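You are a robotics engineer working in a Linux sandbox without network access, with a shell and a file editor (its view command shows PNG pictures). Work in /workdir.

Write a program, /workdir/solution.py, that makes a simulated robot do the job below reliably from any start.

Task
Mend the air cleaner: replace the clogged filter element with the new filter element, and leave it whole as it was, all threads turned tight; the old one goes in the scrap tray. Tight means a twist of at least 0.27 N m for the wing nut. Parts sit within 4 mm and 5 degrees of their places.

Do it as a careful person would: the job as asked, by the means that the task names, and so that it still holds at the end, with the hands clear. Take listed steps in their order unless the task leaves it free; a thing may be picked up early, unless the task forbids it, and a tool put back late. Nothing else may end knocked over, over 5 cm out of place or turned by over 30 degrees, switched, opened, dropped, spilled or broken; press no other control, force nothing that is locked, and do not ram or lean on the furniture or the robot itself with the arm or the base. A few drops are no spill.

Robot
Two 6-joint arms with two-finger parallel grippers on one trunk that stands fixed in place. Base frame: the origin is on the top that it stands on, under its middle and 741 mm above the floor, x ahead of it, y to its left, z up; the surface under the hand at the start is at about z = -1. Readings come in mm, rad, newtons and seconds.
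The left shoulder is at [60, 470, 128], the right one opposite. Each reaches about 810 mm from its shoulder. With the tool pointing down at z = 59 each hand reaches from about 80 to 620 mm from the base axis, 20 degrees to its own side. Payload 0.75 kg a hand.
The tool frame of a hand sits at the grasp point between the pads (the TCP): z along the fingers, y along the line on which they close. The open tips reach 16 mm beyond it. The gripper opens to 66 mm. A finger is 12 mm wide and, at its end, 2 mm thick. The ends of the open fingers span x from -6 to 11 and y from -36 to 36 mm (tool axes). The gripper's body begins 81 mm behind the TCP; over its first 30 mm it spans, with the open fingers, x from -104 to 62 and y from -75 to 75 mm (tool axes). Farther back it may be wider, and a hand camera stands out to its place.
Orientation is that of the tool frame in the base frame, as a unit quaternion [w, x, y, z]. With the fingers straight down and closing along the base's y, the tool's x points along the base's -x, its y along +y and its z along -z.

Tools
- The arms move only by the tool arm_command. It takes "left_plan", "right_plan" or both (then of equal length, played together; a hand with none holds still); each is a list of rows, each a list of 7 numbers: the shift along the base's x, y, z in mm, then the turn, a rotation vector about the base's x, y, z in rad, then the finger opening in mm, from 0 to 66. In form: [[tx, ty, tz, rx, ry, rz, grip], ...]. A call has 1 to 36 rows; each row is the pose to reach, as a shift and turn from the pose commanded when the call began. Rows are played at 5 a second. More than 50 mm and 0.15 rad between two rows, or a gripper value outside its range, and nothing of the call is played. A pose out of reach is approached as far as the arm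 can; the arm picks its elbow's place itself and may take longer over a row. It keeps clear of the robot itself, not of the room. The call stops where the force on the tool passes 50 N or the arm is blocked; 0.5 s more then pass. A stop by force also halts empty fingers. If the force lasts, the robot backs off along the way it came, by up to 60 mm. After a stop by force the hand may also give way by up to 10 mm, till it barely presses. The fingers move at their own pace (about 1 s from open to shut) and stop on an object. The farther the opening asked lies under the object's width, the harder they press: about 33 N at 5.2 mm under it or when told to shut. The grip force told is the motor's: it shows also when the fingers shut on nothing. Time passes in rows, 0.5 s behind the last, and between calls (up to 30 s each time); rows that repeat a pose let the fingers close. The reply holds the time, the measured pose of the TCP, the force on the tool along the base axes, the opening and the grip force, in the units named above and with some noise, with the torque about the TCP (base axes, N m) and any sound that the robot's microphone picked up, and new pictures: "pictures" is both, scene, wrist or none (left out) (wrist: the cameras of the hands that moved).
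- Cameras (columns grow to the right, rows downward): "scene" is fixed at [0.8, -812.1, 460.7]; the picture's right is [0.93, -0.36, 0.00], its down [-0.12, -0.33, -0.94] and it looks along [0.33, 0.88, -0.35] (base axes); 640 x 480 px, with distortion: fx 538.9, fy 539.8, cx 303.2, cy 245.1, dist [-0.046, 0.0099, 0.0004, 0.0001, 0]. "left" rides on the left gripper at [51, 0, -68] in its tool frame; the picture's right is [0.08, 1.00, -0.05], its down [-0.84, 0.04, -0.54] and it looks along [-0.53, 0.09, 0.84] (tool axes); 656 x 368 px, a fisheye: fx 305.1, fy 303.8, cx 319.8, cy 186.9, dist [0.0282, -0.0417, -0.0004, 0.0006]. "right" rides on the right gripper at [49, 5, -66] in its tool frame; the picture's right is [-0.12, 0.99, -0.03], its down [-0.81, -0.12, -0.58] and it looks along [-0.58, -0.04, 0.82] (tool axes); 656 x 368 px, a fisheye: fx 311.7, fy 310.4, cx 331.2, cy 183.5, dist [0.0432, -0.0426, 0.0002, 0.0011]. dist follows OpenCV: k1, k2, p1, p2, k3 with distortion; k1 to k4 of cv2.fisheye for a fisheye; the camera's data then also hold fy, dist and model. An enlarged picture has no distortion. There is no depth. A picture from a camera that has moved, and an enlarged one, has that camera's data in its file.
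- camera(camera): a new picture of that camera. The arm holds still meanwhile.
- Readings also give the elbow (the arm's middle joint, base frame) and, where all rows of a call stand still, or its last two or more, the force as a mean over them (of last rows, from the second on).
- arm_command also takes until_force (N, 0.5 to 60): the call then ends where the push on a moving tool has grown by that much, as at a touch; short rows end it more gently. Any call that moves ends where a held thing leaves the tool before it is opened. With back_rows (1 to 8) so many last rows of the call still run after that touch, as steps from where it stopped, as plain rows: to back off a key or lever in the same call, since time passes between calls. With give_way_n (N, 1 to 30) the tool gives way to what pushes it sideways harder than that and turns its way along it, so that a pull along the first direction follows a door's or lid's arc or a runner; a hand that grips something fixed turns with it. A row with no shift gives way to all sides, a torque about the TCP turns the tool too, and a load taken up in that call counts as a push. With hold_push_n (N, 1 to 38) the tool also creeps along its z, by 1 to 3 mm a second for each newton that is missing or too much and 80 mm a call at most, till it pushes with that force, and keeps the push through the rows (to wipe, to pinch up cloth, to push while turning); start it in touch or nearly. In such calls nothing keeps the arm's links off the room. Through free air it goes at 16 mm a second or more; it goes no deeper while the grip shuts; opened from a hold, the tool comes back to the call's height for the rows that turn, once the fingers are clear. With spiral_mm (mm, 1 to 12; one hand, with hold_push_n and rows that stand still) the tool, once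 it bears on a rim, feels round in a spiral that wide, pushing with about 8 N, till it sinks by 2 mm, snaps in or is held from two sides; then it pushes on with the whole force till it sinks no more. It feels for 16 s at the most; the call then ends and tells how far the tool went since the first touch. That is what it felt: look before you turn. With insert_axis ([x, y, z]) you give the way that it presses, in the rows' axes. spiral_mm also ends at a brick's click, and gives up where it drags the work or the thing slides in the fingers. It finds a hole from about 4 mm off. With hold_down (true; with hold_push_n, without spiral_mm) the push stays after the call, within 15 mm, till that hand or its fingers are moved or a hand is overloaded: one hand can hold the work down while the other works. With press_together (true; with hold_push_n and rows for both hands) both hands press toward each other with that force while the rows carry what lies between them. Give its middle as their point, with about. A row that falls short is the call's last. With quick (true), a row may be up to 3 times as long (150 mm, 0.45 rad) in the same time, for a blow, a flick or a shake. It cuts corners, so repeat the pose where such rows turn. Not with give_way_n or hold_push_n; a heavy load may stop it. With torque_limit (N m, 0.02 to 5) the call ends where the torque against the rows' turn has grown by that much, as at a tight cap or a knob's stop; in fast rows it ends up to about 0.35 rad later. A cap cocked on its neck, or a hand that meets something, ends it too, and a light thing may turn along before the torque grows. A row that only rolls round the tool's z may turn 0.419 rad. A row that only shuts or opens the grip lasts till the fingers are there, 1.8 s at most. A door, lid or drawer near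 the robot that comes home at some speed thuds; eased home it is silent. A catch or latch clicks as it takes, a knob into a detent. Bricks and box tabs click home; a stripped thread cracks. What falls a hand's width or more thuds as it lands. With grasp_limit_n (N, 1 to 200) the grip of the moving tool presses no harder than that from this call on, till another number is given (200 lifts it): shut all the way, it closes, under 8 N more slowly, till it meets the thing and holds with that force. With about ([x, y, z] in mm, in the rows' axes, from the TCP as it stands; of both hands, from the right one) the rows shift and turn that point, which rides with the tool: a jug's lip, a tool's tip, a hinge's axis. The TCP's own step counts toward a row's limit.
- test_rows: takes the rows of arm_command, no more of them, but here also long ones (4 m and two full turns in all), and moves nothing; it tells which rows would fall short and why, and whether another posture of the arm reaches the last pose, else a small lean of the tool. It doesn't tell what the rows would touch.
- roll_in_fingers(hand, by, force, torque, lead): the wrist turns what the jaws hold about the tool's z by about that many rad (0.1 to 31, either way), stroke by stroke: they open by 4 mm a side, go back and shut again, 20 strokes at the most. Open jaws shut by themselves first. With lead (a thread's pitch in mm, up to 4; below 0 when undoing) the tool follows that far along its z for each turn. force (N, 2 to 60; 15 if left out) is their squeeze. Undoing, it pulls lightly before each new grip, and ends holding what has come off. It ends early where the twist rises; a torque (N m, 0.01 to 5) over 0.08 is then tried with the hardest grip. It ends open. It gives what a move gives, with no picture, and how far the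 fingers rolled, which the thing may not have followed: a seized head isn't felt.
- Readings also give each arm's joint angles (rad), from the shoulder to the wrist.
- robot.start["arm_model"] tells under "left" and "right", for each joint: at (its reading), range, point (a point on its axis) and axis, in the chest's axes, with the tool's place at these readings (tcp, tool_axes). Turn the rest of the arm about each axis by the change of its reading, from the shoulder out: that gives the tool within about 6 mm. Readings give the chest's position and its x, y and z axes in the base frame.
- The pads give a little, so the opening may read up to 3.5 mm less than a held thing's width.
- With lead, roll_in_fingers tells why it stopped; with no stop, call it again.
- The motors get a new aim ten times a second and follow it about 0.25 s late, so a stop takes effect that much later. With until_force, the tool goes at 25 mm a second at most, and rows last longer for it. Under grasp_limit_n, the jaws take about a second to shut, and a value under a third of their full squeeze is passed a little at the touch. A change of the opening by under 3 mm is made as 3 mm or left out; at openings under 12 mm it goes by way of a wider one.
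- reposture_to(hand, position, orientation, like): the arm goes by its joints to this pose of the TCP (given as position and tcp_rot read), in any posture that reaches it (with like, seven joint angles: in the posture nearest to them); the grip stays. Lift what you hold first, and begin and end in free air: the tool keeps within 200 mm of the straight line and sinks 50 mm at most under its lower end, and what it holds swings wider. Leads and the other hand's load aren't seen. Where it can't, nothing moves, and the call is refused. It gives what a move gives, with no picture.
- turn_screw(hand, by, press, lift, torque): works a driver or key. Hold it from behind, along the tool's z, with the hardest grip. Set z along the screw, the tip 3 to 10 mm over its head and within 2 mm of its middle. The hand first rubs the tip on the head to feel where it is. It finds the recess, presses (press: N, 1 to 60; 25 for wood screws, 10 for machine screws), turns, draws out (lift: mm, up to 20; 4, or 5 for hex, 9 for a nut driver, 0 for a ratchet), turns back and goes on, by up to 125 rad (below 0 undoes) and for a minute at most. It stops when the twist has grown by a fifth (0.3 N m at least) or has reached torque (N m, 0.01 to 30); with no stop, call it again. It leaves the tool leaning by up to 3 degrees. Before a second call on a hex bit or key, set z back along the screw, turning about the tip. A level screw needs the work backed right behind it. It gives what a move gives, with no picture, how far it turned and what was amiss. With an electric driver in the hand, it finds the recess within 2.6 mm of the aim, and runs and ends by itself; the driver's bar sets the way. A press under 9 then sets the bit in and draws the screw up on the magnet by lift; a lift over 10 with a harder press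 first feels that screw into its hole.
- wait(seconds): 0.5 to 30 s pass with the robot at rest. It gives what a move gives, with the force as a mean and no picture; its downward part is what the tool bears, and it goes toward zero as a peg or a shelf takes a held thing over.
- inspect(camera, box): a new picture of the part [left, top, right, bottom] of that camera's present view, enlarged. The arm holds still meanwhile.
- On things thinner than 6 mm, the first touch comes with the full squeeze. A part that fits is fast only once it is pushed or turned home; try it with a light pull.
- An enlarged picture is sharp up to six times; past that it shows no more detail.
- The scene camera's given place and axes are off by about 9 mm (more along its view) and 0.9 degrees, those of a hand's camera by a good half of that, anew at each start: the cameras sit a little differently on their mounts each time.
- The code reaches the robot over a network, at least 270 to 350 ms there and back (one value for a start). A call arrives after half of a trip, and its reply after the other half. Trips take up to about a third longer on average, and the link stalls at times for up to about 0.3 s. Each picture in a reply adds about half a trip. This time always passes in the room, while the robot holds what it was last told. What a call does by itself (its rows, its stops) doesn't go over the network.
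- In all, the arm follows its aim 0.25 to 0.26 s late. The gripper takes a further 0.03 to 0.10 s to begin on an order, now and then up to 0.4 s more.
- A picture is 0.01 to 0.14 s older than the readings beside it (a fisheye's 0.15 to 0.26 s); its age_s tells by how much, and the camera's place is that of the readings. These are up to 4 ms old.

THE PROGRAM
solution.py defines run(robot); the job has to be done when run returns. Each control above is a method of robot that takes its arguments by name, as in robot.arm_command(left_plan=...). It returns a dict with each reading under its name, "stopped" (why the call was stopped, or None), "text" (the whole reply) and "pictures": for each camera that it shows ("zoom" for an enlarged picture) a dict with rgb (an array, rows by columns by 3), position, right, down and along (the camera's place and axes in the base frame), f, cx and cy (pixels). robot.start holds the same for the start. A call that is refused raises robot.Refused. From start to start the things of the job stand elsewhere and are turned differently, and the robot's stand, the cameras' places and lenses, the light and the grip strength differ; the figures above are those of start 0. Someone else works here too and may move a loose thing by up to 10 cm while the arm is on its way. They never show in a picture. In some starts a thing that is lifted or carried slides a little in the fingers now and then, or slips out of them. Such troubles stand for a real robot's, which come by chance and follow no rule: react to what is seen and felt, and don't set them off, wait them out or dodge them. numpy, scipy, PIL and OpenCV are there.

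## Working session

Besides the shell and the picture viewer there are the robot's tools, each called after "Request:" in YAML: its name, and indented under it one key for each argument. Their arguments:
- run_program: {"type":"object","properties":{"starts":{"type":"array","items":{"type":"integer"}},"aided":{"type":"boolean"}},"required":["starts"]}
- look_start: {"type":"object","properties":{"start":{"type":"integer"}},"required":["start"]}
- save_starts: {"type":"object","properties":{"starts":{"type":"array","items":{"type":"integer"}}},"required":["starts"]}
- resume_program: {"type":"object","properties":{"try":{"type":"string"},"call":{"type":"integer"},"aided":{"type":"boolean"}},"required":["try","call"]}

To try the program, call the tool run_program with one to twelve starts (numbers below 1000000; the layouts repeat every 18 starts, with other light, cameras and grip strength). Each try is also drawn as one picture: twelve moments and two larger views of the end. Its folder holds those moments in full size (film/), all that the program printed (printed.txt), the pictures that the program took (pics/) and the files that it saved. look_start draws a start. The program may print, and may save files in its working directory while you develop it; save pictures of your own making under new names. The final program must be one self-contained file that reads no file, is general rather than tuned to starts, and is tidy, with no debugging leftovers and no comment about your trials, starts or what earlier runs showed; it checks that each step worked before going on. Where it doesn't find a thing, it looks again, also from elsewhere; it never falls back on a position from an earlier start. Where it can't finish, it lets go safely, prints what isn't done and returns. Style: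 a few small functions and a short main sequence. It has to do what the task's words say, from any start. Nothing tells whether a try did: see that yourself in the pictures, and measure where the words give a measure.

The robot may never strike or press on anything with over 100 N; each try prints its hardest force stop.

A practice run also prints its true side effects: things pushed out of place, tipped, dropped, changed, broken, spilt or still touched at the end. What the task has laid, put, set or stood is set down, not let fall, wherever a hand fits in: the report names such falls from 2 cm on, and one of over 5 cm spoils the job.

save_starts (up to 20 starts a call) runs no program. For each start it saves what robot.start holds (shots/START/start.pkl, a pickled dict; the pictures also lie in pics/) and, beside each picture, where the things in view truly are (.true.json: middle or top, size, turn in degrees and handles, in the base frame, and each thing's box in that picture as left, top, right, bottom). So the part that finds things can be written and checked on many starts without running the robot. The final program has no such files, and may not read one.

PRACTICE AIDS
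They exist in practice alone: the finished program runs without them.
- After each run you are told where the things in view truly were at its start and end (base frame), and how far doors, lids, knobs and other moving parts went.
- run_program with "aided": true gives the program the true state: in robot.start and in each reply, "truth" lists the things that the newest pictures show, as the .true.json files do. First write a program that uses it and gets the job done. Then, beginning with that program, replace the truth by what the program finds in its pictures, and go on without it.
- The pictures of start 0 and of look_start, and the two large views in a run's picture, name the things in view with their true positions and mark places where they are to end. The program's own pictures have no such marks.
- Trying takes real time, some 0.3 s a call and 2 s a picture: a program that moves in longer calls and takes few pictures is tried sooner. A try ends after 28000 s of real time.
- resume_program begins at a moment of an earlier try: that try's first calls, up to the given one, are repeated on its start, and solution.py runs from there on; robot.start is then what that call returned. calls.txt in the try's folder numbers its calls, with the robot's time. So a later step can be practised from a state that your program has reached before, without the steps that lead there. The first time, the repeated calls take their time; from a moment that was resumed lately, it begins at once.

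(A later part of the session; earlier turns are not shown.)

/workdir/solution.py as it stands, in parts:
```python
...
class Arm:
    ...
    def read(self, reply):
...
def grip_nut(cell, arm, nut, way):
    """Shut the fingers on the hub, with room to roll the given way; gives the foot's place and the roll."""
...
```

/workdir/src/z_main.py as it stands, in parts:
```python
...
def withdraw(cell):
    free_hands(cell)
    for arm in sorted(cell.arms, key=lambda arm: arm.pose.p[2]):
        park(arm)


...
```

```bash
cd /workdir && cat main_var3.py && cat main_full.py && cat final.py build.sh
```

```text
# ---------------------------------------------------------------- the job

def survey(cell):
    """Measure the arms and find the cleaner, the tray, the new element and room for the parts."""
    find_cleaner(cell)
    if not any(calibrate(cell, extra_roll) for extra_roll in (0, 0.35, -0.35, 0.15)):
        raise Trouble("the arms could not be calibrated")
    cell.parts = nut, washer, lid, old, new = make_parts(cell.scale)
    for part in (nut, washer, lid, old):
        part.pose = Pose(cell.on_axis(part.seat))
    find_tray(cell)
    locate(cell, new, cell.top)
    choose_places(cell, cell.nearest_arm(cell.top), [lid, nut, washer]); checkpoint(cell, "cal")
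    return cell.parts


def withdraw(cell):
    free_hands(cell)
    for arm in sorted(cell.arms, key=lambda arm: arm.pose.p[2]):
        park(arm)


def yaw_now(cell, arm):
    arm.zoom(cell.top, 30)
    return _N[3]["wing nut"]["yaw"]


def probe(cell, arm, nut, way, limit, tag, most=30):
    foot, roll = grip_nut(cell, arm, nut, way)
    if arm.opening > 20:
        arm.set_grip(ROUND_WINGS); foot, roll = grip_nut(cell, arm, nut, way)
    out = [f"y{yaw_now(cell, arm):.0f}"]
    for i in range(most):
        if way * roll > END_ROLL: break
        roll_nut(cell, arm, foot, roll, roll + way * 0.08, usual_hold(nut)); roll += way * 0.08
        out.append(f"{-way * 100 * arm.twist:.0f}@{yaw_now(cell, arm):.0f}")
        if -way * arm.twist > limit or arm.opening > 22: break
    note("PROBE", tag, *out, "open", arm.opening)
    arm.set_grip(ROUND_WINGS)
    if not see_nut(cell, arm, nut): hover_over_nut(cell, arm, nut)




@guarded
def run(robot):
    n = 0
    while True:
        try: _os.mkdir(f"/workdir/var/{n}"); break
        except FileExistsError: n += 1
    cell = _C[0] = Cell(Spy(robot))
    nut, washer, lid, old, new = survey(cell)
    arm = cell.nearest_arm(cell.top)
    target = [-90, -25, -10, 0, 12, 25, 45, 60][n % 8]
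    L, stop = (4.70 * 360, -34) if new.pose.p[1] > 0 else (4.72 * 360, -49)
    for step, part in [(unscrew, nut), (take_off, washer), (take_off, lid), (scrap, old), (fit_on, new), (fit_on, lid), (fit_on, washer), (screw_on, nut)]:
        step(cell, part); checkpoint(cell, step.__name__ + "_" + part.name[:3])
    hover_over_nut(cell, arm, nut)
    y = yaw_now(cell, arm)
    past = 292 - L
    past += (stop - y - past + 90) % 180 - 90
    most = 0
    while past < target - 2:
        foot, roll = grip_nut(cell, arm, nut, 1)
        out = []
        while roll < END_ROLL and past < target - 2 and arm.opening < 22:
            goal = min(END_ROLL, roll + max(0.06, np.radians(min(target, -40) - past - 10)))
            roll_nut(cell, arm, foot, roll, goal, usual_hold(nut)); roll = goal
            now = yaw_now(cell, arm); past += (y - now + 20) % 360 - 20; y = now
            most = max(most, -arm.twist); out.append(f"{-100 * arm.twist:.0f}@{past:.0f}")
        note("STROKE", *out)
        arm.set_grip(ROUND_WINGS)
        if not see_nut(cell, arm, nut): hover_over_nut(cell, arm, nut)
    now = yaw_now(cell, arm); past += (y - now + 20) % 360 - 20
    print("past the old seat", round(past), "twist", round(most, 2))
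    for i in range(2):
        foot, roll = grip_nut(cell, arm, nut, -1)
        roll_nut(cell, arm, foot, roll, -END_ROLL, usual_hold(nut))
        arm.set_grip(ROUND_WINGS)
        if not see_nut(cell, arm, nut): hover_over_nut(cell, arm, nut)
    withdraw(cell)


# ---------------------------------------------------------------- the job

def survey(cell):
    """Measure the arms and find the cleaner, the tray, the new element and room for the parts."""
    find_cleaner(cell)
    if not any(calibrate(cell, extra_roll) for extra_roll in (0, 0.35, -0.35, 0.15)):
        raise Trouble("the arms could not be calibrated")
    cell.parts = nut, washer, lid, old, new = make_parts(cell.scale)
    for part in (nut, washer, lid, old):
        part.pose = Pose(cell.on_axis(part.seat))
    find_tray(cell)
    locate(cell, new, cell.top)
    choose_places(cell, cell.nearest_arm(cell.top), [lid, nut, washer]); checkpoint(cell, "cal")
    return cell.parts


def withdraw(cell):
    free_hands(cell)
    for arm in sorted(cell.arms, key=lambda arm: arm.pose.p[2]):
        park(arm)


@guarded
def run(robot):
    cell = _C[0] = Cell(Spy(robot))
    steps = []
    try:
        nut, washer, lid, old, new = survey(cell)
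        steps = [(unscrew, nut), (take_off, washer), (take_off, lid), (scrap, old),
                 (fit_on, new), (fit_on, lid), (fit_on, washer), (screw_on, nut), (tighten, nut)]
        while steps:
            step, part = steps[0]
            step(cell, part); checkpoint(cell, step.__name__ + "_" + part.name[:3])
            steps.pop(0)
    except (Trouble, robot.Refused) as trouble:
        left = [f"{step.__name__.replace('_', ' ')} the {part.name}" for step, part in steps]
        print(f"Stopped: {trouble}. Not done: {', '.join(left) or 'the whole job'}."); note("STOPPED", trouble)
    try:
        withdraw(cell)
    except (Trouble, robot.Refused) as trouble:
        print(f"The hands are not clear: {trouble}.")
import glob,re
s=''.join(open(f).read() for f in sorted(glob.glob('/workdir/src/*.py')) if 'y_debug' not in f)
out=[]
for l in s.split('\n'):
    t=l.strip()
    if re.match(r'(note|_trace|truth|checkpoint)\(',t) or re.match(r'if .*: note\(',t) or t in('q0 = self.q','p0 = self.pose','@guarded') or t.endswith('# DBG'): continue
    l=re.sub(r'; (note|truth|checkpoint)\(.*$','',l)
    out.append(l)
s='\n'.join(out)
s=s.replace('cell = _C[0] = Cell(Spy(robot))','cell = Cell(robot)').replace('Refused as e:','Refused:')
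s=s.replace('pose, score = part.match([view], [part.pose.R]','_, score = part.match([view], [part.pose.R]')
s=re.sub(r'except Trouble as trouble:(?=\n\s+(free_hands|if arm.load))','except Trouble:',s)
s=re.sub(r'\n+(# -{20,})',r'\n\n\n\1',s)
open('/workdir/solution.py','w').write(s)
assert not re.search(r'note\(|truth|checkpoint|_trace|Spy|_C\[',s)
print(len(s.split('\n')),'lines; longest',max(map(len,s.split('\n'))))
cd /workdir; cat src/[a-y]_*.py > lib.py; cat src/[a-z]_*.py > solution.py; python3 -c "import solution"
```

```bash
cd /workdir && for d in runs/033_*; do echo $d $(cat $d/printed.txt | head -2); grep STROKE $d/log.txt | tail -2 | cut -c1-330; done; sed -n 1,400p src/g_nut.py
```

```text
runs/033_start0 past the old seat 23 twist 0.24
#142 c578 t1018 STROKE 10@-131
#146 c640 t1074 STROKE 3@-50 7@-47 3@-44 7@-40 5@-37 7@-33 7@-30 6@-26 7@-23 7@-19 11@-16 12@-13 4@-9 9@-6 7@-2 21@-1 6@3 24@5 22@8 24@9 24@10 9@12 24@14 9@17 9@21 20@21 5@23
runs/033_start13 past the old seat 13 twist 0.28
#149 c596 t1073 STROKE 1@-123
#152 c644 t1120 STROKE 7@-50 6@-46 7@-43 7@-40 8@-36 6@-33 13@-30 5@-26 5@-23 5@-19 7@-16 9@-12 11@-10 10@-6 14@-3 19@0 28@2 22@5 24@9 3@12
runs/033_start18 past the old seat -26 twist 0.11
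#158 c617 t1156 STROKE 8@-131
#162 c641 t1187 STROKE 9@-50 8@-47 4@-44 9@-41 8@-37 11@-34 11@-30 5@-27
runs/033_start31 past the old seat -1 twist 0.23
#152 c590 t1086 STROKE 4@-123
#155 c630 t1130 STROKE 6@-51 11@-47 10@-44 4@-40 11@-37 8@-34 6@-30 7@-27 6@-23 8@-20 8@-17 11@-13 8@-10 6@-7 18@-4 23@-1
runs/033_start36 past the old seat 62 twist 1.12
#144 c640 t1087 STROKE 9@-50 6@-46 7@-42 9@-40 4@-36 9@-32 8@-29 12@-26 8@-22 5@-19 8@-15 5@-12 4@-8 5@-5 11@-2 9@2 18@5 9@8 7@12 8@15 14@19 8@22 10@26 11@29 10@32 12@36 12@39 9@42 15@46 23@49 18@49
#148 c677 t1127 STROKE 44@49 48@50 51@50 48@50 43@51 45@52 44@52 42@52 40@53 57@53 87@53 90@54 105@56 112@59
runs/033_start49 past the old seat -89 twist 0.11
#143 c574 t1060 STROKE 6@-123
#146 c590 t1082 STROKE 6@-99 11@-96 5@-93 5@-89
runs/033_start54 past the old seat -12 twist 0.09
#154 c584 t1053 STROKE 5@-130
#158 c616 t1089 STROKE 5@-50 3@-47 1@-43 7@-40 8@-36 5@-33 5@-30 4@-26 4@-23 5@-19 9@-16 3@-12
runs/033_start67 past the old seat 46 twist 0.62
#152 c664 t1170 STROKE 2@-50 9@-46 4@-43 4@-39 7@-36 10@-32 7@-29 8@-26 4@-22 6@-19 5@-15 11@-12 6@-9 15@-5 14@-2 14@2 21@4 17@8 8@11 11@14 13@17 38@18 23@21 35@22 32@22 33@22 30@22 23@23 20@23 16@23 18@23 16@25 23@25
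#155 c705 t1214 STROKE 27@26 36@26 33@29 31@30 38@34 33@34 8@36 6@39 26@39 25@39 21@39 20@39 16@39 36@42 56@42 62@45


# ---------------------------------------------------------------- the thread

END_ROLL = 2.7
TIGHT = 1.05  # N m as read; well over the 0.27 asked for, since the reading includes friction
ROUND_WINGS = 60  # opening at which the fingers pass round the wings


def on_nut(cell, arm, foot, roll, held):
    """The tool's pose at that roll with the nut's foot there, leaning as little as will do."""
    lean = arm.least_lean(cell.on_axis(STUD_TIP + 3), 18, 0.58)
    return arm.aimed(foot, 0, lean, roll) @ Pose(-held.p)


def see_nut(cell, arm, nut, span=3.0):
    """Measure the nut's height and turn on the stud; False if it is not there."""
    place = np.r_[cell.top[:2], nut.pose.p[2]]
    view = arm.zoom(place + UP * 12, 32)
    roughs = best_poses([view.reduced(4)], nut.outlines, nut.stances[0], box(place, (2, 2, span), 1), 2)
    pose, score = max((nut.refine([view], rough) for rough, _ in roughs), key=lambda found: found[1])
    sight = pose(UP * 9) - view.pose.p
    pose.p += sight * (sight[:2] @ (place - pose.p)[:2]) / (sight[:2] @ sight[:2])
    note("nut", score, pose.p - cell.on_axis(8), np.degrees(pose.yaw), show=(view, nut.outlines, pose)); truth("nut")
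    if score > nut.least_score:
        nut.pose = Pose(np.r_[place[:2], pose.p[2]], pose.R)
    return score > nut.least_score


def grip_nut(cell, arm, nut, way):
    """Shut the fingers on the hub, with room to roll the given way; gives the foot's place and the roll."""
    roll = wrap(bearing(cell.top - arm.shoulder) - nut.pose.yaw + 1.2 * way, np.pi) - 1.2 * way
    foot = np.r_[cell.top[:2], max(nut.pose.p[2] - 1.5, cell.on_axis(nut.seat)[2] + 1)]
    tool = on_nut(cell, arm, foot, roll, usual_hold(nut))
    if arm.pose.p[2] > tool.p[2] + 15:
        arm.move(arm.eased(tool.raised(25)), ROUND_WINGS)
    arm.settle(tool, ROUND_WINGS, step=6, point=PADS, flat=1.3, height=1.6)
    arm.set_grip(0, grasp_limit_n=200)
    note("gripped", arm.opening, roll)
    return foot, roll


def roll_nut(cell, arm, foot, first, last, held):
    rolls = np.linspace(first, last, int(abs(last - first) / 0.125) + 2)[1:]
    arm.command([arm.joints(on_nut(cell, arm, foot, roll, held)) for roll in rolls], contact=True)


def comes_off(arm, nut, pull=17):
    """Try the gripped nut with a light pull (N, friction included), and lift it clear of the stud if it gives."""
    start, arm.load = arm.pose, None
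    for rise in range(1, 40, 2):
        whole = arm.move(arm.eased(start.raised(rise), PADS, 0.45), step=3, contact=True)
        risen, gripped = arm.pose.p[2] - start.p[2], arm.opening > 0.7 * nut.width
        if not whole or not gripped or arm.support < -pull:
            break
        if risen > 14:
            note("pull", rise, risen, arm.support, arm.opening)
            arm.has(nut, start)
            return True
    note("pull", rise, risen, arm.support, arm.opening)
    if gripped and risen > 2:
        arm.move(start, step=3, contact=True)
    return False


def hover_over_nut(cell, arm, nut):
    for roll in (0, 1, -1):
        travel(cell, arm, on_nut(cell, arm, cell.on_axis(nut.seat), roll, usual_hold(nut)).raised(32), ROUND_WINGS)
        if see_nut(cell, arm, nut, 6):
            return
    raise Trouble("the wing nut is not on its stud")


def turn_off(cell, arm, nut, goal):
    """Turn the nut, half a turn a stroke, till it lifts off the stud."""
    if not is_seated(cell, nut, 8):
        return take(cell, arm, nut, goal)
    hover_over_nut(cell, arm, nut)
    for stroke in range(24):
        foot, roll = grip_nut(cell, arm, nut, -1)
        if 0.7 * nut.width < arm.opening < 1.4 * nut.width:
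            roll_nut(cell, arm, foot, roll, -END_ROLL, usual_hold(nut))
            nut.pose = Pose(nut.pose.p, rot_z(arm.pose.yaw))
            may_be_off = stroke > 5 or nut.pose.p[2] > cell.on_axis(nut.seat)[2] + 1.2
            if may_be_off and comes_off(arm, nut, 11 + stroke / 2):
                return
        arm.set_grip(ROUND_WINGS)
        if not see_nut(cell, arm, nut):
            hover_over_nut(cell, arm, nut)
    raise Trouble("the wing nut would not come off")


def unscrew(cell, nut):
    take_off(cell, nut, turn_off)


def starting_lean(cell, arm):
    """The lean of a grasp that lets the arm hold the nut upright on the stud as a stroke begins."""
    return arm.least_lean(cell.on_axis(STUD_TIP), 18, 0.5) / np.cos(END_ROLL)


def take_nut(cell, arm, nut, goal):
    take(cell, arm, nut, goal, starting_lean(cell, arm))


def start_nut(cell, arm):
    """Set the held nut on the stud and turn it till a pull shows that the thread has caught."""
    nut = arm.load
    if length(arm.held.R[:, 2] - usual_hold(nut, starting_lean(cell, arm)).R[:, 2]) > 0.07:
        return put_aside(cell, arm)
    for tool in islice(offers(cell, arm, [bearing(cell.top - arm.shoulder) + END_ROLL]), 2):
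        foot = np.r_[tool(arm.held.p)[:2], nut.pose.p[2] - 2]
        roll_nut(cell, arm, foot, -END_ROLL, END_ROLL - 0.3, arm.held)
        check_hold(arm)
        if not comes_off(arm, nut):
            arm.set_grip(ROUND_WINGS)
            return
    raise Trouble("the wing nut would not catch its thread")


def screw_on(cell, nut):
    bring(cell, nut, cell.top, start_nut, lambda arm: is_seated(cell, nut, 7), take_nut)


def turn_home(cell, arm, nut):
    """One stroke, in short steps once the nut bears; gives the greatest twist."""
    foot, roll = grip_nut(cell, arm, nut, 1)
    twist = 0
    while roll < END_ROLL and twist < TIGHT and 0.7 * nut.width < arm.opening < 1.6 * nut.width:
        goal = min(roll + (0.35 if twist < 0.16 else 0.06), END_ROLL)
        roll_nut(cell, arm, foot, roll, goal, usual_hold(nut))
        roll, twist = goal, max(twist, -arm.twist)
        if twist > 0.15: note("  twist", roll, arm.twist, arm.opening, arm.support)
    arm.set_grip(ROUND_WINGS)
    return twist


def tighten(cell, nut):
    """Turn the nut till it is felt to be tight, and seen to be down on the washer and to turn no more."""
    arm = cell.nearest_arm(cell.top)
    hover_over_nut(cell, arm, nut)
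    for _ in range(24):
        before = nut.pose.yaw
        twist = turn_home(cell, arm, nut)
        if not see_nut(cell, arm, nut):
            hover_over_nut(cell, arm, nut)
        if twist >= TIGHT and abs(wrap(nut.pose.yaw - before, np.pi)) < 0.1:
            if not is_seated(cell, nut, 3.5):
                raise Trouble("the wing nut binds above its seat")
            return
    raise Trouble("the wing nut would not tighten")
```

```bash
cd /workdir && python3 - <<'E'
s=open('main_var3.py').read()
s=s.replace("[-90, -25, -10, 0, 12, 25, 45, 60]","[-110, -80, -55, -38, -25, -12, 0, 20]")
a=s.index("    for i in range(2):\n        foot, roll = grip_nut(cell, arm, nut, -1)")
s=s[:a]+"    withdraw(cell)\n"
open('main_var4.py','w').write(s)
E
cp main_var4.py src/z_main.py && ./build.sh && cp main_full.py src/z_main.py && rm -rf var && mkdir var && tail -8 solution.py
```

```text
            now = yaw_now(cell, arm); past += (y - now + 20) % 360 - 20; y = now
            most = max(most, -arm.twist); out.append(f"{-100 * arm.twist:.0f}@{past:.0f}")
        note("STROKE", *out)
        arm.set_grip(ROUND_WINGS)
        if not see_nut(cell, arm, nut): hover_over_nut(cell, arm, nut)
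    now = yaw_now(cell, arm); past += (y - now + 20) % 360 - 20
    print("past the old seat", round(past), "twist", round(most, 2))
    withdraw(cell)
```

Request:
run_program:
  starts: [0,13,18,31,36,49,54,67]
  aided: true

```text
start 0: the program ran to its end; ended at 1055 s after 604 calls; force stops 0; side effects: none; picture: runs/034_start0/film.png
truly, at the start (base frame, mm): new filter element middle [195.0, -300.0, 18.0], turned 165.0 degrees; air cleaner lid middle [359.0, -46.0, 116.0], turned -101.0 degrees; sealing washer middle [359.0, -46.0, 133.0], turned -101.0 degrees; wing nut middle [359.0, -46.0, 146.0], turned -101.0 degrees; clogged filter element middle [359.0, -46.0, 91.0], turned -101.0 degrees; scrap top [385.0, 304.0, 3.0], turned -114.0 degrees; scrap tray middle [385.0, 304.0, 16.0], turned -114.0 degrees; air cleaner leaflet middle [596.0, -249.0, 133.0], turned -103.0 degrees
truly, at the end (base frame, mm): new filter element middle [359.0, -45.0, 91.0], turned 178.0 degrees; air cleaner lid middle [359.0, -46.0, 116.0], turned -102.0 degrees; sealing washer middle [359.0, -46.0, 133.0], turned -108.0 degrees; wing nut middle [359.0, -46.0, 146.0], turned -23.0 degrees; clogged filter element middle [393.0, 302.0, 23.0], turned -12.0 degrees; scrap top [385.0, 304.0, 3.0], turned -114.0 degrees; scrap tray middle [385.0, 304.0, 16.0], turned -114.0 degrees
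past the old seat -26 twist 0.12

start 13: the program ran to its end; ended at 1132 s after 647 calls; force stops 0; side effects: none; picture: runs/034_start13/film.png
truly, at the start (base frame, mm): new filter element middle [291.0, 294.0, 13.0], turned -26.0 degrees; air cleaner lid middle [271.0, -44.0, 123.0], turned -101.0 degrees; sealing washer middle [271.0, -44.0, 142.0], turned -101.0 degrees; wing nut middle [271.0, -44.0, 158.0], turned -101.0 degrees; clogged filter element middle [271.0, -44.0, 94.0], turned -101.0 degrees; scrap top [155.0, -241.0, -6.0], turned -94.0 degrees; scrap tray middle [155.0, -241.0, 6.0], turned -94.0 degrees; air cleaner leaflet middle [500.0, -346.0, 129.0], turned -100.0 degrees
truly, at the end (base frame, mm): new filter element middle [271.0, -45.0, 94.0], turned -117.0 degrees; air cleaner lid middle [271.0, -44.0, 123.0], turned -111.0 degrees; sealing washer middle [271.0, -45.0, 142.0], turned -99.0 degrees; wing nut middle [271.0, -44.0, 158.0], turned -35.0 degrees; clogged filter element middle [159.0, -242.0, 16.0], turned -100.0 degrees; scrap top [155.0, -241.0, -6.0], turned -94.0 degrees; scrap tray middle [155.0, -241.0, 6.0], turned -94.0 degrees; air cleaner leaflet middle [500.0, -346.0, 129.0], turned -100.0 degrees
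past the old seat 1 twist 0.15

start 18: the program ran to its end; ended at 1241 s after 659 calls; force stops 0; side effects: none; picture: runs/034_start18/film.png
truly, at the start (base frame, mm): new filter element middle [195.0, -300.0, 18.0], turned 165.0 degrees; air cleaner lid middle [359.0, -46.0, 116.0], turned -101.0 degrees; sealing washer middle [359.0, -46.0, 133.0], turned -101.0 degrees; wing nut middle [359.0, -46.0, 146.0], turned -101.0 degrees; clogged filter element middle [359.0, -46.0, 91.0], turned -101.0 degrees; scrap top [385.0, 304.0, 3.0], turned -114.0 degrees; scrap tray middle [385.0, 304.0, 16.0], turned -114.0 degrees; air cleaner leaflet middle [596.0, -249.0, 133.0], turned -103.0 degrees
truly, at the end (base frame, mm): new filter element middle [359.0, -44.0, 91.0], turned -172.0 degrees; air cleaner lid middle [360.0, -46.0, 116.0], turned 101.0 degrees; sealing washer middle [359.0, -46.0, 133.0], turned -128.0 degrees; wing nut middle [359.0, -46.0, 146.0], turned 61.0 degrees; clogged filter element middle [391.0, 304.0, 23.0], turned -13.0 degrees; scrap top [385.0, 304.0, 3.0], turned -114.0 degrees; scrap tray middle [385.0, 304.0, 16.0], turned -114.0 degrees
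past the old seat -110 twist 0.1

start 31: the program ran to its end; ended at 1177 s after 616 calls; force stops 0; side effects: none; picture: runs/034_start31/film.png
truly, at the start (base frame, mm): new filter element middle [291.0, 293.0, 13.0], turned -26.0 degrees; air cleaner lid middle [271.0, -45.0, 123.0], turned -101.0 degrees; sealing washer middle [271.0, -45.0, 142.0], turned -101.0 degrees; wing nut middle [271.0, -45.0, 158.0], turned -101.0 degrees; clogged filter element middle [271.0, -45.0, 94.0], turned -101.0 degrees; scrap top [155.0, -241.0, -6.0], turned -94.0 degrees; scrap tray middle [155.0, -241.0, 6.0], turned -94.0 degrees; air cleaner leaflet middle [500.0, -346.0, 129.0], turned -100.0 degrees
truly, at the end (base frame, mm): new filter element middle [270.0, -46.0, 94.0], turned -79.0 degrees; air cleaner lid middle [271.0, -43.0, 123.0], turned -100.0 degrees; sealing washer middle [270.0, -45.0, 142.0], turned 71.0 degrees; wing nut middle [271.0, -45.0, 158.0], turned 46.0 degrees; clogged filter element middle [162.0, -240.0, 16.0], turned -94.0 degrees; scrap top [155.0, -240.0, -6.0], turned -94.0 degrees; scrap tray middle [155.0, -240.0, 6.0], turned -94.0 degrees; air cleaner leaflet middle [500.0, -346.0, 129.0], turned -100.0 degrees
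past the old seat -80 twist 0.09

start 36: the program ran to its end; ended at 1117 s after 647 calls; force stops 3, the hardest at 104 N; side effects: ac nut is still touched; picture: runs/034_start36/film.png
truly, at the start (base frame, mm): new filter element middle [195.0, -300.0, 18.0], turned 165.0 degrees; air cleaner lid middle [359.0, -46.0, 116.0], turned -101.0 degrees; sealing washer middle [359.0, -46.0, 133.0], turned -101.0 degrees; wing nut middle [359.0, -46.0, 146.0], turned -101.0 degrees; clogged filter element middle [359.0, -46.0, 91.0], turned -101.0 degrees; scrap top [385.0, 304.0, 3.0], turned -114.0 degrees; scrap tray middle [385.0, 304.0, 16.0], turned -114.0 degrees; air cleaner leaflet middle [596.0, -249.0, 133.0], turned -103.0 degrees
truly, at the end (base frame, mm): new filter element middle [360.0, -45.0, 91.0], turned 162.0 degrees; air cleaner lid middle [359.0, -46.0, 116.0], turned -106.0 degrees; sealing washer middle [359.0, -46.0, 133.0], turned -111.0 degrees; wing nut middle [359.0, -46.0, 147.0], turned -161.0 degrees; clogged filter element middle [390.0, 296.0, 23.0], turned -150.0 degrees; scrap top [385.0, 304.0, 3.0], turned -114.0 degrees; air cleaner leaflet middle [596.0, -249.0, 133.0], turned -103.0 degrees; scrap tray middle [385.0, 304.0, 16.0], turned -114.0 degrees
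past the old seat 112 twist 0.14

start 49: the program ran to its end; ended at 1177 s after 658 calls; force stops 0; side effects: none; picture: runs/034_start49/film.png
truly, at the start (base frame, mm): new filter element middle [291.0, 293.0, 13.0], turned -26.0 degrees; air cleaner lid middle [271.0, -45.0, 123.0], turned -101.0 degrees; sealing washer middle [271.0, -45.0, 142.0], turned -101.0 degrees; wing nut middle [271.0, -45.0, 158.0], turned -101.0 degrees; clogged filter element middle [271.0, -45.0, 94.0], turned -101.0 degrees; scrap top [155.0, -241.0, -6.0], turned -94.0 degrees; air cleaner leaflet middle [500.0, -346.0, 129.0], turned -100.0 degrees; scrap tray middle [155.0, -241.0, 6.0], turned -94.0 degrees
truly, at the end (base frame, mm): new filter element middle [272.0, -45.0, 94.0], turned 26.0 degrees; air cleaner lid middle [271.0, -44.0, 123.0], turned -102.0 degrees; sealing washer middle [271.0, -44.0, 142.0], turned -100.0 degrees; wing nut middle [271.0, -45.0, 158.0], turned -52.0 degrees; clogged filter element middle [162.0, -240.0, 16.0], turned -95.0 degrees; scrap top [155.0, -241.0, -6.0], turned -94.0 degrees; scrap tray middle [155.0, -241.0, 6.0], turned -94.0 degrees; air cleaner leaflet middle [500.0, -346.0, 129.0], turned -100.0 degrees
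past the old seat 18 twist 0.37

start 54: the program ran to its end; ended at 1163 s after 642 calls; force stops 0; side effects: ac nut was turned back after it was tightened; picture: runs/034_start54/film.png
truly, at the start (base frame, mm): new filter element middle [195.0, -300.0, 18.0], turned 165.0 degrees; air cleaner lid middle [359.0, -46.0, 116.0], turned -101.0 degrees; sealing washer middle [359.0, -46.0, 133.0], turned -101.0 degrees; wing nut middle [359.0, -46.0, 146.0], turned -101.0 degrees; clogged filter element middle [359.0, -46.0, 91.0], turned -101.0 degrees; scrap top [385.0, 304.0, 3.0], turned -114.0 degrees; air cleaner leaflet middle [596.0, -249.0, 133.0], turned -103.0 degrees; scrap tray middle [385.0, 304.0, 16.0], turned -114.0 degrees
truly, at the end (base frame, mm): new filter element middle [359.0, -45.0, 91.0], turned -172.0 degrees; air cleaner lid middle [359.0, -46.0, 116.0], turned -92.0 degrees; sealing washer middle [359.0, -46.0, 133.0], turned -92.0 degrees; wing nut middle [359.0, -46.0, 146.0], turned -6.0 degrees; clogged filter element middle [391.0, 303.0, 23.0], turned 8.0 degrees; scrap top [386.0, 304.0, 3.0], turned -114.0 degrees; scrap tray middle [386.0, 304.0, 16.0], turned -114.0 degrees
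past the old seat 317 twist 0.1

start 67: the program ran to its end; ended at 1255 s after 667 calls; force stops 0; side effects: none; picture: runs/034_start67/film.png
truly, at the start (base frame, mm): new filter element middle [291.0, 293.0, 13.0], turned -26.0 degrees; air cleaner lid middle [271.0, -45.0, 123.0], turned -101.0 degrees; sealing washer middle [271.0, -45.0, 142.0], turned -101.0 degrees; wing nut middle [271.0, -45.0, 158.0], turned -101.0 degrees; clogged filter element middle [271.0, -45.0, 94.0], turned -101.0 degrees; scrap top [155.0, -241.0, -6.0], turned -94.0 degrees; scrap tray middle [155.0, -241.0, 6.0], turned -94.0 degrees; air cleaner leaflet middle [500.0, -346.0, 129.0], turned -100.0 degrees
truly, at the end (base frame, mm): new filter element middle [270.0, -46.0, 94.0], turned -87.0 degrees; air cleaner lid middle [271.0, -45.0, 123.0], turned -96.0 degrees; sealing washer middle [271.0, -45.0, 142.0], turned 75.0 degrees; wing nut middle [271.0, -45.0, 158.0], turned -175.0 degrees; clogged filter element middle [161.0, -242.0, 16.0], turned -100.0 degrees; scrap top [155.0, -239.0, -6.0], turned -94.0 degrees; scrap tray middle [155.0, -239.0, 6.0], turned -94.0 degrees; air cleaner leaflet middle [500.0, -346.0, 129.0], turned -100.0 degrees
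past the old seat -39 twist 0.1
```

```bash
cd /workdir; tail -14 runs/034_start36/log.txt | cut -c1-420; echo; tail -22 runs/034_start36/calls.txt | cut -c1-260; cat runs/034_start36/printed.txt
```

```text
#150 c578 t1030 gripped 0.0 -0.42
#151 c626 t1072 STROKE 10@-72 13@-70 12@-67 11@-66 14@-63 11@-61 12@-59 1@-69 4@-67 8@-67 2@-66 5@-65 8@-65 5@-65 10@-65 5@-65 6@-65 1@-65 8@-63 5@-62 3@-62 5@-62 7@-60 6@-57
#152 c629 t1080   grip shift 60 [ 0.64 -3.9  -0.61]
#153 c630 t1080 nut 0.26 [-0.67 -0.47  0.96] 24.51
   truth wing nut [359.0, -46.0, 146.0] yaw 13.0 tilt 0 [137.0, 156.0]
#154 c633 t1088 nut 0.21 [-1.96  0.93  7.89] 104.24
   truth wing nut [359.0, -46.0, 147.0] yaw 140.0 tilt 0 [137.0, 156.0]
#155 c635 t1092 nut 0.21 [-0.06  1.77 -2.43] 46.67
   truth wing nut [359.0, -46.0, 146.0] yaw 84.0 tilt 0 [137.0, 156.0]
#156 c637 t1097 nut 0.52 [-0.35 -0.22 -0.1 ] 21.08
   truth wing nut [359.0, -46.0, 147.0] yaw -161.0 tilt 0 [137.0, 156.0]
  ! c642 t1109 stopped in row 7 (right hand): the force on the tool passed its limit at 50 N (the readings are from after the stop); the commande
  ! c644 t1113 stopped in row 7 (right hand): the arm was blocked (hand on something outside); the commanded pose is now the measured one
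  ! c646 t1116 stopped in row 4 (right hand): the force on the tool passed its limit at 62 N (the readings are from after the stop); the commande

626 1072.2 s inspect
627 1073.3 s arm_command
628 1079.2 s arm_command
629 1080.2 s arm_command
630 1080.5 s inspect
631 1081.9 s reposture_to
632 1087.5 s arm_command
633 1087.8 s inspect
634 1091.5 s arm_command
635 1091.8 s inspect
636 1097.2 s arm_command
637 1097.5 s inspect
638 1098.2 s inspect
639 1100.1 s arm_command
640 1105.9 s arm_command
641 1107.0 s reposture_to
642 1109.2 s arm_command
643 1110.8 s reposture_to
644 1113.1 s arm_command
645 1114.1 s reposture_to
646 1115.5 s arm_command
647 1116.5 s reposture_to
past the old seat 112 twist 0.14
```

```bash
cd /workdir && tail -12 runs/034_start54/log.txt | cut -c1-420; cat src/a_base.py src/c_kin.py
```

```text
#155 c590 t1087 nut 0.66 [ 0.16 -0.05  0.09] 80.13
   truth wing nut [359.0, -46.0, 147.0] yaw -99.0 tilt 0 [137.0, 156.0]
#156 c595 t1099 gripped 11.9 -0.44
#157 c597 t1106 STROKE 5@-130
#158 c600 t1109 nut 0.66 [ 0.26 -0.08 -0.2 ] 80.24
   truth wing nut [359.0, -46.0, 146.0] yaw 81.0 tilt 0 [137.0, 156.0]
#159 c605 t1121 gripped 11.9 -0.44
#160 c629 t1142 STROKE 6@-50 5@-47 6@-43 3@-40 7@-37 5@-33 6@-30 4@-26 6@-23 7@-20 10@-17 7@317
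#161 c632 t1145 nut 0.29 [ 0.92  1.02 -1.13] 166.54
   truth wing nut [359.0, -46.0, 146.0] yaw -6.0 tilt 0 [137.0, 156.0]
#162 c635 t1151 nut 0.61 [ 0.   -0.   -1.09] 172.74
   truth wing nut [359.0, -46.0, 146.0] yaw -6.0 tilt 0 [137.0, 156.0]
"""Replace the filter element of the air cleaner.

Lengths are in mm and angles in rad. The parts' shapes are given in design units; the
factor from those to mm is measured at each start, together with the arms' own errors.
"""
from itertools import islice

import cv2
import numpy as np
from scipy.ndimage import gaussian_filter1d, map_coordinates
from scipy.optimize import least_squares
from scipy.spatial import KDTree
from scipy.spatial.transform import Rotation

UP = np.array([0.0, 0.0, 1.0])
DOWN = np.diag([-1.0, 1.0, -1.0])
ALL_ROUND = np.arange(0, 2 * np.pi, np.pi / 18)


class Trouble(Exception):
    """A step did not work."""


# ---------------------------------------------------------------- geometry

def turn(vector):
    return cv2.Rodrigues(np.asarray(vector, float))[0]


def turn_of(matrix):
    return Rotation.from_matrix(matrix).as_rotvec()


def rot_y(angle):
    c, s = np.cos(angle), np.sin(angle)
    return np.array([[c, 0, s], [0, 1, 0], [-s, 0, c]])


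def rot_z(angle):
    c, s = np.cos(angle), np.sin(angle)
    return np.array([[c, -s, 0], [s, c, 0], [0, 0, 1]])


def length(vector):
    return np.linalg.norm(vector, axis=-1)


def unit(vector):
    return vector / (length(vector)[..., None] + 1e-12)


def flat_distance(a, b):
    return length(np.asarray(a)[..., :2] - np.asarray(b)[..., :2])


def bearing(vector):
    return np.arctan2(vector[1], vector[0])


def wrap(angle, period=2 * np.pi):
    return (angle + period / 2) % period - period / 2


def box(middle, half, step):
    """Places on a grid about the middle."""
    ticks = [np.arange(-int(h / step), int(h / step) + 1) * step for h in half]
    return middle + np.stack(np.meshgrid(*ticks), -1).reshape(-1, 3)


def rings(profile, count=16):
    """Points on coaxial circles given as (radius, height)."""
    angles = np.linspace(0, 2 * np.pi, count, endpoint=False)
    return np.array([(r * np.cos(a), r * np.sin(a), z) for r, z in profile for a in angles])


class Pose:
    """A rigid placement: place p and axes R."""

    def __init__(self, p=(0, 0, 0), R=np.eye(3)):
        self.p, self.R = np.array(p, float), np.array(R, float)

    def __matmul__(self, other):
        return Pose(self.p + self.R @ other.p, self.R @ other.R)

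    def __call__(self, points):
        return self.p + np.asarray(points, float) @ self.R.T

    def inverse(self):
        return Pose(-self.R.T @ self.p, self.R.T)

    def shifted(self, shift):
        return Pose(self.p + shift, self.R)

    def raised(self, height):
        return self.shifted(UP * height)

    def nudged(self, step):
        return Pose(self.p + step[:3], turn(step[3:]) @ self.R)

    def step_to(self, other):
        return np.r_[other.p - self.p, turn_of(other.R @ self.R.T)]

    @property
    def tilt(self):
        return np.arccos(np.clip(self.R[2, 2], -1, 1))

    @property
    def yaw(self):
        return bearing(self.R[:, 0])


# ---------------------------------------------------------------- arms

UPPER_ARM, FOREARM, HAND, ELBOW_SET = 305.85, 300.0, 199.8, 0.196
FULL_REACH = 700  # from the shoulder, with the hand leaning out
TIP_X, TIP_Z = 4.0, 16.0
TIPS = np.array([TIP_X, 0, TIP_Z])  # middle of the finger tips in the tool frame
PADS = TIPS - [0, 0, 4]
FINGER = np.array([(10, 0, 17), (10, 3, 17), (-2, 0, 17), (-30, 6, -55), (-30, 45, -55), (19, 36, -28),
                   (24, 48, -50)])


def forward(shoulder, q):
    """Pose of the tool for six joint angles."""
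    base = rot_z(q[0])
    forearm = base @ rot_y(q[1] + q[2])
    tool = forearm @ rot_z(q[3]) @ rot_y(q[4]) @ rot_z(q[5])
    elbow = shoulder + UPPER_ARM * (base @ rot_y(q[1] + ELBOW_SET))[:, 2]
    return Pose(elbow + FOREARM * forearm[:, 2] + HAND * tool[:, 2], tool)


def inverse(shoulder, pose):
    """Joint angles, elbow up, for a pose of the tool; out of reach, the arm is stretched."""
    wrist = pose.p - HAND * pose.R[:, 2] - shoulder
    cosine = (wrist @ wrist - UPPER_ARM ** 2 - FOREARM ** 2) / (2 * UPPER_ARM * FOREARM)
    bend = np.arccos(np.clip(cosine, -1, 1))
    upper = np.arctan2(length(wrist[:2]), wrist[2])
    upper -= np.arctan2(FOREARM * np.sin(bend), UPPER_ARM + FOREARM * np.cos(bend))
    m = (rot_z(bearing(wrist)) @ rot_y(upper + bend)).T @ pose.R
    return np.array([bearing(wrist), upper - ELBOW_SET, bend + ELBOW_SET, np.arctan2(m[1, 2], m[0, 2]),
                     np.arccos(np.clip(m[2, 2], -1, 1)), np.arctan2(m[2, 1], -m[2, 0])])


def slack(q):
    """The two ends of the band in which each joint rests off its command."""
    reach = UPPER_ARM * np.sin(q[1] + ELBOW_SET) + FOREARM * np.sin(q[1] + q[2])
    reach += 50 * np.sin(q[1] + q[2] + q[4])
    middle = np.array([0, 0.063 * (reach - 92), 6.5, 0, 0, 0]) / 1000
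    half = np.array([2.5, 4.5 + 0.031 * reach, 8.5, 2.8, 4, 3]) / 1000
    return np.array([middle - half, middle + half])


def finger_edges(opening, rise=22):
    """The fingers' edges that the hand's camera sees, in the tool frame."""
    edges = []
    for side in (1, -1):
        near = np.array([TIP_X + 5, side * opening / 2, TIP_Z])
        far, outer = near - [10, 0, 0], near + [0, side * 1.5, 0]
        edges += [(outer + rise * np.array([0.17, 0.5 * side, -1]), outer, (1, 0, 0)),
                  (near, far, (0, -side, 0)),
                  (far, far + rise * np.array([-0.38, 0.1 * side, -1]), (0, -side, 0))]
    return edges


class Arm:
    """One arm with its hand and camera; poses are true ones, as far as it is calibrated."""

    def __init__(self, robot, name):
        self.robot, self.name = robot, name
        self.side = 1 if name == "left" else -1
        self.shoulder = np.add(robot.start["arm_model"][name]["point"][1], robot.start["chest position"])
        self.offsets, self.mount_error = np.zeros(6), np.zeros(6)
        self.read(robot.start)
        self.lag, self.slack_error = np.zeros(6), np.zeros((2, 6))
        self.grip, self.adrift = 66.0, True
        self.load = None  # the part in the fingers
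        self.grasped = self.held = None  # its pose in the tool frame: when it was taken, and as last seen
        self.lens = robot.start["pictures"][name]
        self.told_mount = forward(self.shoulder, self.q).inverse() @ told_pose(self.lens)

    def read(self, reply):
        w, *xyz = reply[self.name + "_tcp_rot"]
        told = Pose(reply[self.name + "_position"], Rotation.from_quat([*xyz, w]).as_matrix())
        self.q = inverse(self.shoulder, told)
        self.opening = reply[self.name + "_opening"]
        self.twist = np.dot(reply[self.name + "_moment"], told.R[:, 2])
        self.support = reply[self.name + "_wrist_force"][2]
        self.reply = reply

    @property
    def pose(self):
        return forward(self.shoulder, self.q + self.offsets)

    @property
    def mount(self):
        return self.told_mount.nudged(self.mount_error)

    def joints(self, pose):
        return inverse(self.shoulder, pose) - self.offsets

    def reaches(self, pose, bend=0.5):
        q = self.joints(pose)
        return (bend < q[2] - ELBOW_SET < 2.5 and q[1] < 1.15 and abs(q[3]) < 1.4
                and 0.3 < q[4] < 2.13 and abs(q[5]) < 2.9)

    def command(self, targets, grip=None, contact=False, **options):
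        """Pass through joint targets, leading each joint by the slack that it takes up."""
        if self.adrift and not contact:
            self.anchor()
        self.grip = self.grip if grip is None else float(np.clip(grip, 0, 66))
        before, lag, rows = self.q, self.lag, []
        for target in targets:
            low, high = slack(target) + self.slack_error
            ways = [target - before > 4e-4, before - target > 4e-4]
            margin = np.minimum((high - low) / 2, 0.007)
            led = np.select(ways, [low, high], np.clip(lag, low + margin, high - margin))
            if abs(led - lag).max() > 0.02:
                rows.append(before - led)
            rows.append(target - led)
            before, lag = np.where(ways[0] | ways[1], target, before), led
        rows = self.in_short_steps(rows)
        q0 = self.q
        if not all(self.play(part, **options) for part in np.array_split(rows, len(rows) // 36 + 1)):
            return False
        _trace(self, q0, targets, lag, contact)
        if not contact:
            learnt = np.array([0.2, 0.4, 0.3, 0.15, 0.15, 0.15]) * (self.lag - lag) * ways
            self.slack_error = np.clip(self.slack_error + learnt, -0.008, 0.008)
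        return True

    def anchor(self):
        """Give the present command outright; commands by rows are relative, and so they drift."""
        row = self.q - self.lag
        pose = forward(self.shoulder, row)
        *xyz, w = Rotation.from_matrix(pose.R).as_quat()
        try:
            self.read(self.robot.reposture_to(hand=self.name, position=list(pose.p), orientation=[w, *xyz],
                                              like=self.reply[self.name + "_joint angles"]))
        except self.robot.Refused as e:
            note("refused", str(e)[:200])
            return
        self.lag, self.adrift = self.q - row, False

    def in_short_steps(self, rows):
        short = [self.q - self.lag]
        for row in rows:
            step = forward(self.shoulder, short[-1]).step_to(forward(self.shoulder, row))
            count = int(max(length(step[:3]) / 45, length(step[3:]) / 0.14)) + 1
            short += list(np.linspace(short[-1], row, count + 1)[1:])
        return short[1:]

    def play(self, rows, **options):
        """Send joint commands; False if the call was cut short."""
        start = forward(self.shoulder, self.q - self.lag)
        plan = [[*start.step_to(forward(self.shoulder, row)), self.grip] for row in rows]
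        self.read(self.robot.arm_command(**{self.name + "_plan": plan}, **options))
        whole = not self.reply["stopped"] and "out of reach" not in self.reply["text"]
        self.lag = self.q - rows[-1] if whole else slack(self.q).mean(0)
        self.adrift |= not whole
        if self.load:
            part = self.load
            part.pose = self.pose @ self.held
            if self.opening < 0.6 * part.width or "left the tool" in self.reply["text"]:
                self.load, part.fell = None, True
                raise Trouble(f"the {part.name} slipped out of the fingers")
        if not whole:
            self.anchor()
        return whole

    def path(self, pose, step):
        """Joint targets along the straight way from here to the pose."""
        first, last, here = self.q, self.joints(pose), self.pose
        targets = [first]
        for share in np.linspace(0, 1, 61)[1:]:
            axes = forward(self.shoulder, first + share * (last - first) + self.offsets).R
            targets.append(self.joints(Pose(here.p + share * (pose.p - here.p), axes)))
        targets = np.unwrap(targets, axis=0)
        poses = [forward(self.shoulder, q) for q in targets]
        steps = np.array([a.step_to(b) for a, b in zip(poses, poses[1:])])
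        rows = np.r_[0, np.cumsum(np.maximum(length(steps[:, :3]) / step, length(steps[:, 3:]) / 0.115))]
        marks = np.linspace(0, rows[-1], int(rows[-1]) + 2)[1:]
        return np.array([np.interp(marks, rows, joint) for joint in targets.T]).T

    def move(self, pose, grip=None, step=30, **options):
        return self.command(self.path(pose, step), grip, **options)

    def correct(self, pose, point=TIPS, flat=0.7, height=1.2, tries=8):
        """Trim the pose with as few of the big joints as will do, since those stick the most."""
        allowed = np.array([flat, flat, height, 0.02, 0.02, 0.02])

        def frame(q):
            return forward(self.shoulder, q + self.offsets) @ Pose(point)

        for _ in range(tries):
            miss = frame(self.q).step_to(pose @ Pose(point)) / allowed
            if abs(miss).max() < 1 and _ > 3 or _ == tries - 1: note("  corrected", _, miss * allowed * [1, 1, 1, 57, 57, 57])
            if abs(miss).max() < 1:
                return True
            slopes = np.array([frame(self.q).step_to(frame(self.q + 1e-4 * e)) / allowed for e in np.eye(6)]).T
            for held in ([0, 1, 2], [0, 1], [1, 2], [1], []):
                free = slopes * ~np.isin(np.arange(6), held) * 1e4
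                change = np.linalg.lstsq(free, miss, rcond=1e-9)[0]
                if abs(miss - free @ change).max() < 0.75:
                    break
            count = int(abs(change).max() / 0.03) + 1
            if not self.command(np.linspace(self.q, self.q + change, count + 1)[1:]):
                break
        return False

    def settle(self, pose, grip=None, step=30, **options):
        self.move(pose, grip, step)
        return self.correct(pose, **options)

    def set_grip(self, grip, **options):
        """Take the strain off the arm, move the fingers and wait till they are at rest."""
        self.play([self.q - np.r_[(slack(self.q) + self.slack_error).mean(0)[:5], self.lag[5]]])
        self.grip, self.adrift = float(np.clip(grip, 0, 66)), True
        p0 = self.pose
        for _ in range(4):
            before = self.opening
            self.read(self.robot.arm_command(**{self.name + "_plan": [[0] * 6 + [self.grip]]}, **options))
            if min(abs(self.opening - before), abs(self.opening - self.grip)) < 1:
                break
        if length(p0.p - self.pose.p) > 2: note("  grip shift", grip, (self.pose.p - p0.p) @ p0.R)
        return self.opening

    def has(self, part, tool):
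        """Note that the part was gripped with the tool at that pose; the fingers centre what they grip."""
        self.load, self.held = part, tool.inverse() @ part.pose
        self.held.p[1] = np.sign(self.held.p[1]) * part.grasp_offset
        self.grasped, part.fell = self.held, False

    def zoom(self, point, radius, masked=True):
        """An enlarged view of the ball of that radius about the point."""
        whole = View(self.lens, self.pose @ self.mount)
        half = whole.focal[0] * np.arcsin(min(0.75, radius / length(point - whole.pose.p)))
        half = max(half, 56)
        middle = np.clip(whole.project(point), [half, 20], whole.size - [half, 20])
        span = np.array([half, min(half, middle[1], whole.size[1] - middle[1])])
        frame = [int(v) for v in np.r_[middle - span, middle + span]]
        picture = self.robot.inspect(camera=self.name, box=frame)["pictures"]["zoom"]
        told_tool = told_pose(picture) @ self.told_mount.inverse()
        tool = forward(self.shoulder, inverse(self.shoulder, told_tool) + self.offsets)
        view = View(picture, tool @ self.mount)
        view.tool, view.opening = tool, self.opening
        for side in (1, -1) if masked else ():
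            view.hide(tool((FINGER + [0, self.opening / 2, 0]) * [1, side, 1]))
        return view

    def aimed(self, point, back, lean=0.0, roll=0.0, sway=0.0):
        """The tool's pose that far back from a point, leaning away from the shoulder."""
        axes = rot_z(bearing(point - self.shoulder)) @ turn([sway, -lean, 0]) @ DOWN @ rot_z(roll)
        return Pose(point - back * axes[:, 2], axes)

    def least_lean(self, point, back, bend=0.6):
        """The smallest lean at which the tool reaches that far back from the point."""
        for lean in np.arange(0, 1.0, 0.01):
            if self.reaches(self.aimed(point, back, lean), bend):
                return lean
        raise Trouble("a place is out of reach")

    def eased(self, pose, pivot=TIPS, bend=0.55):
        """The pose, leant about a point of the tool by no more than it takes to reach it."""
        axis = np.cross(unit((pose.p - self.shoulder) * [1, 1, 0]), UP)
        for lean in sorted(np.arange(-80, 100) / 100, key=abs):
            leant = (pose @ Pose(pivot)).nudged(np.r_[0, 0, 0, lean * axis]) @ Pose(-pivot)
            if self.reaches(leant, bend):
                return leant
        raise Trouble("a place is out of reach")
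```

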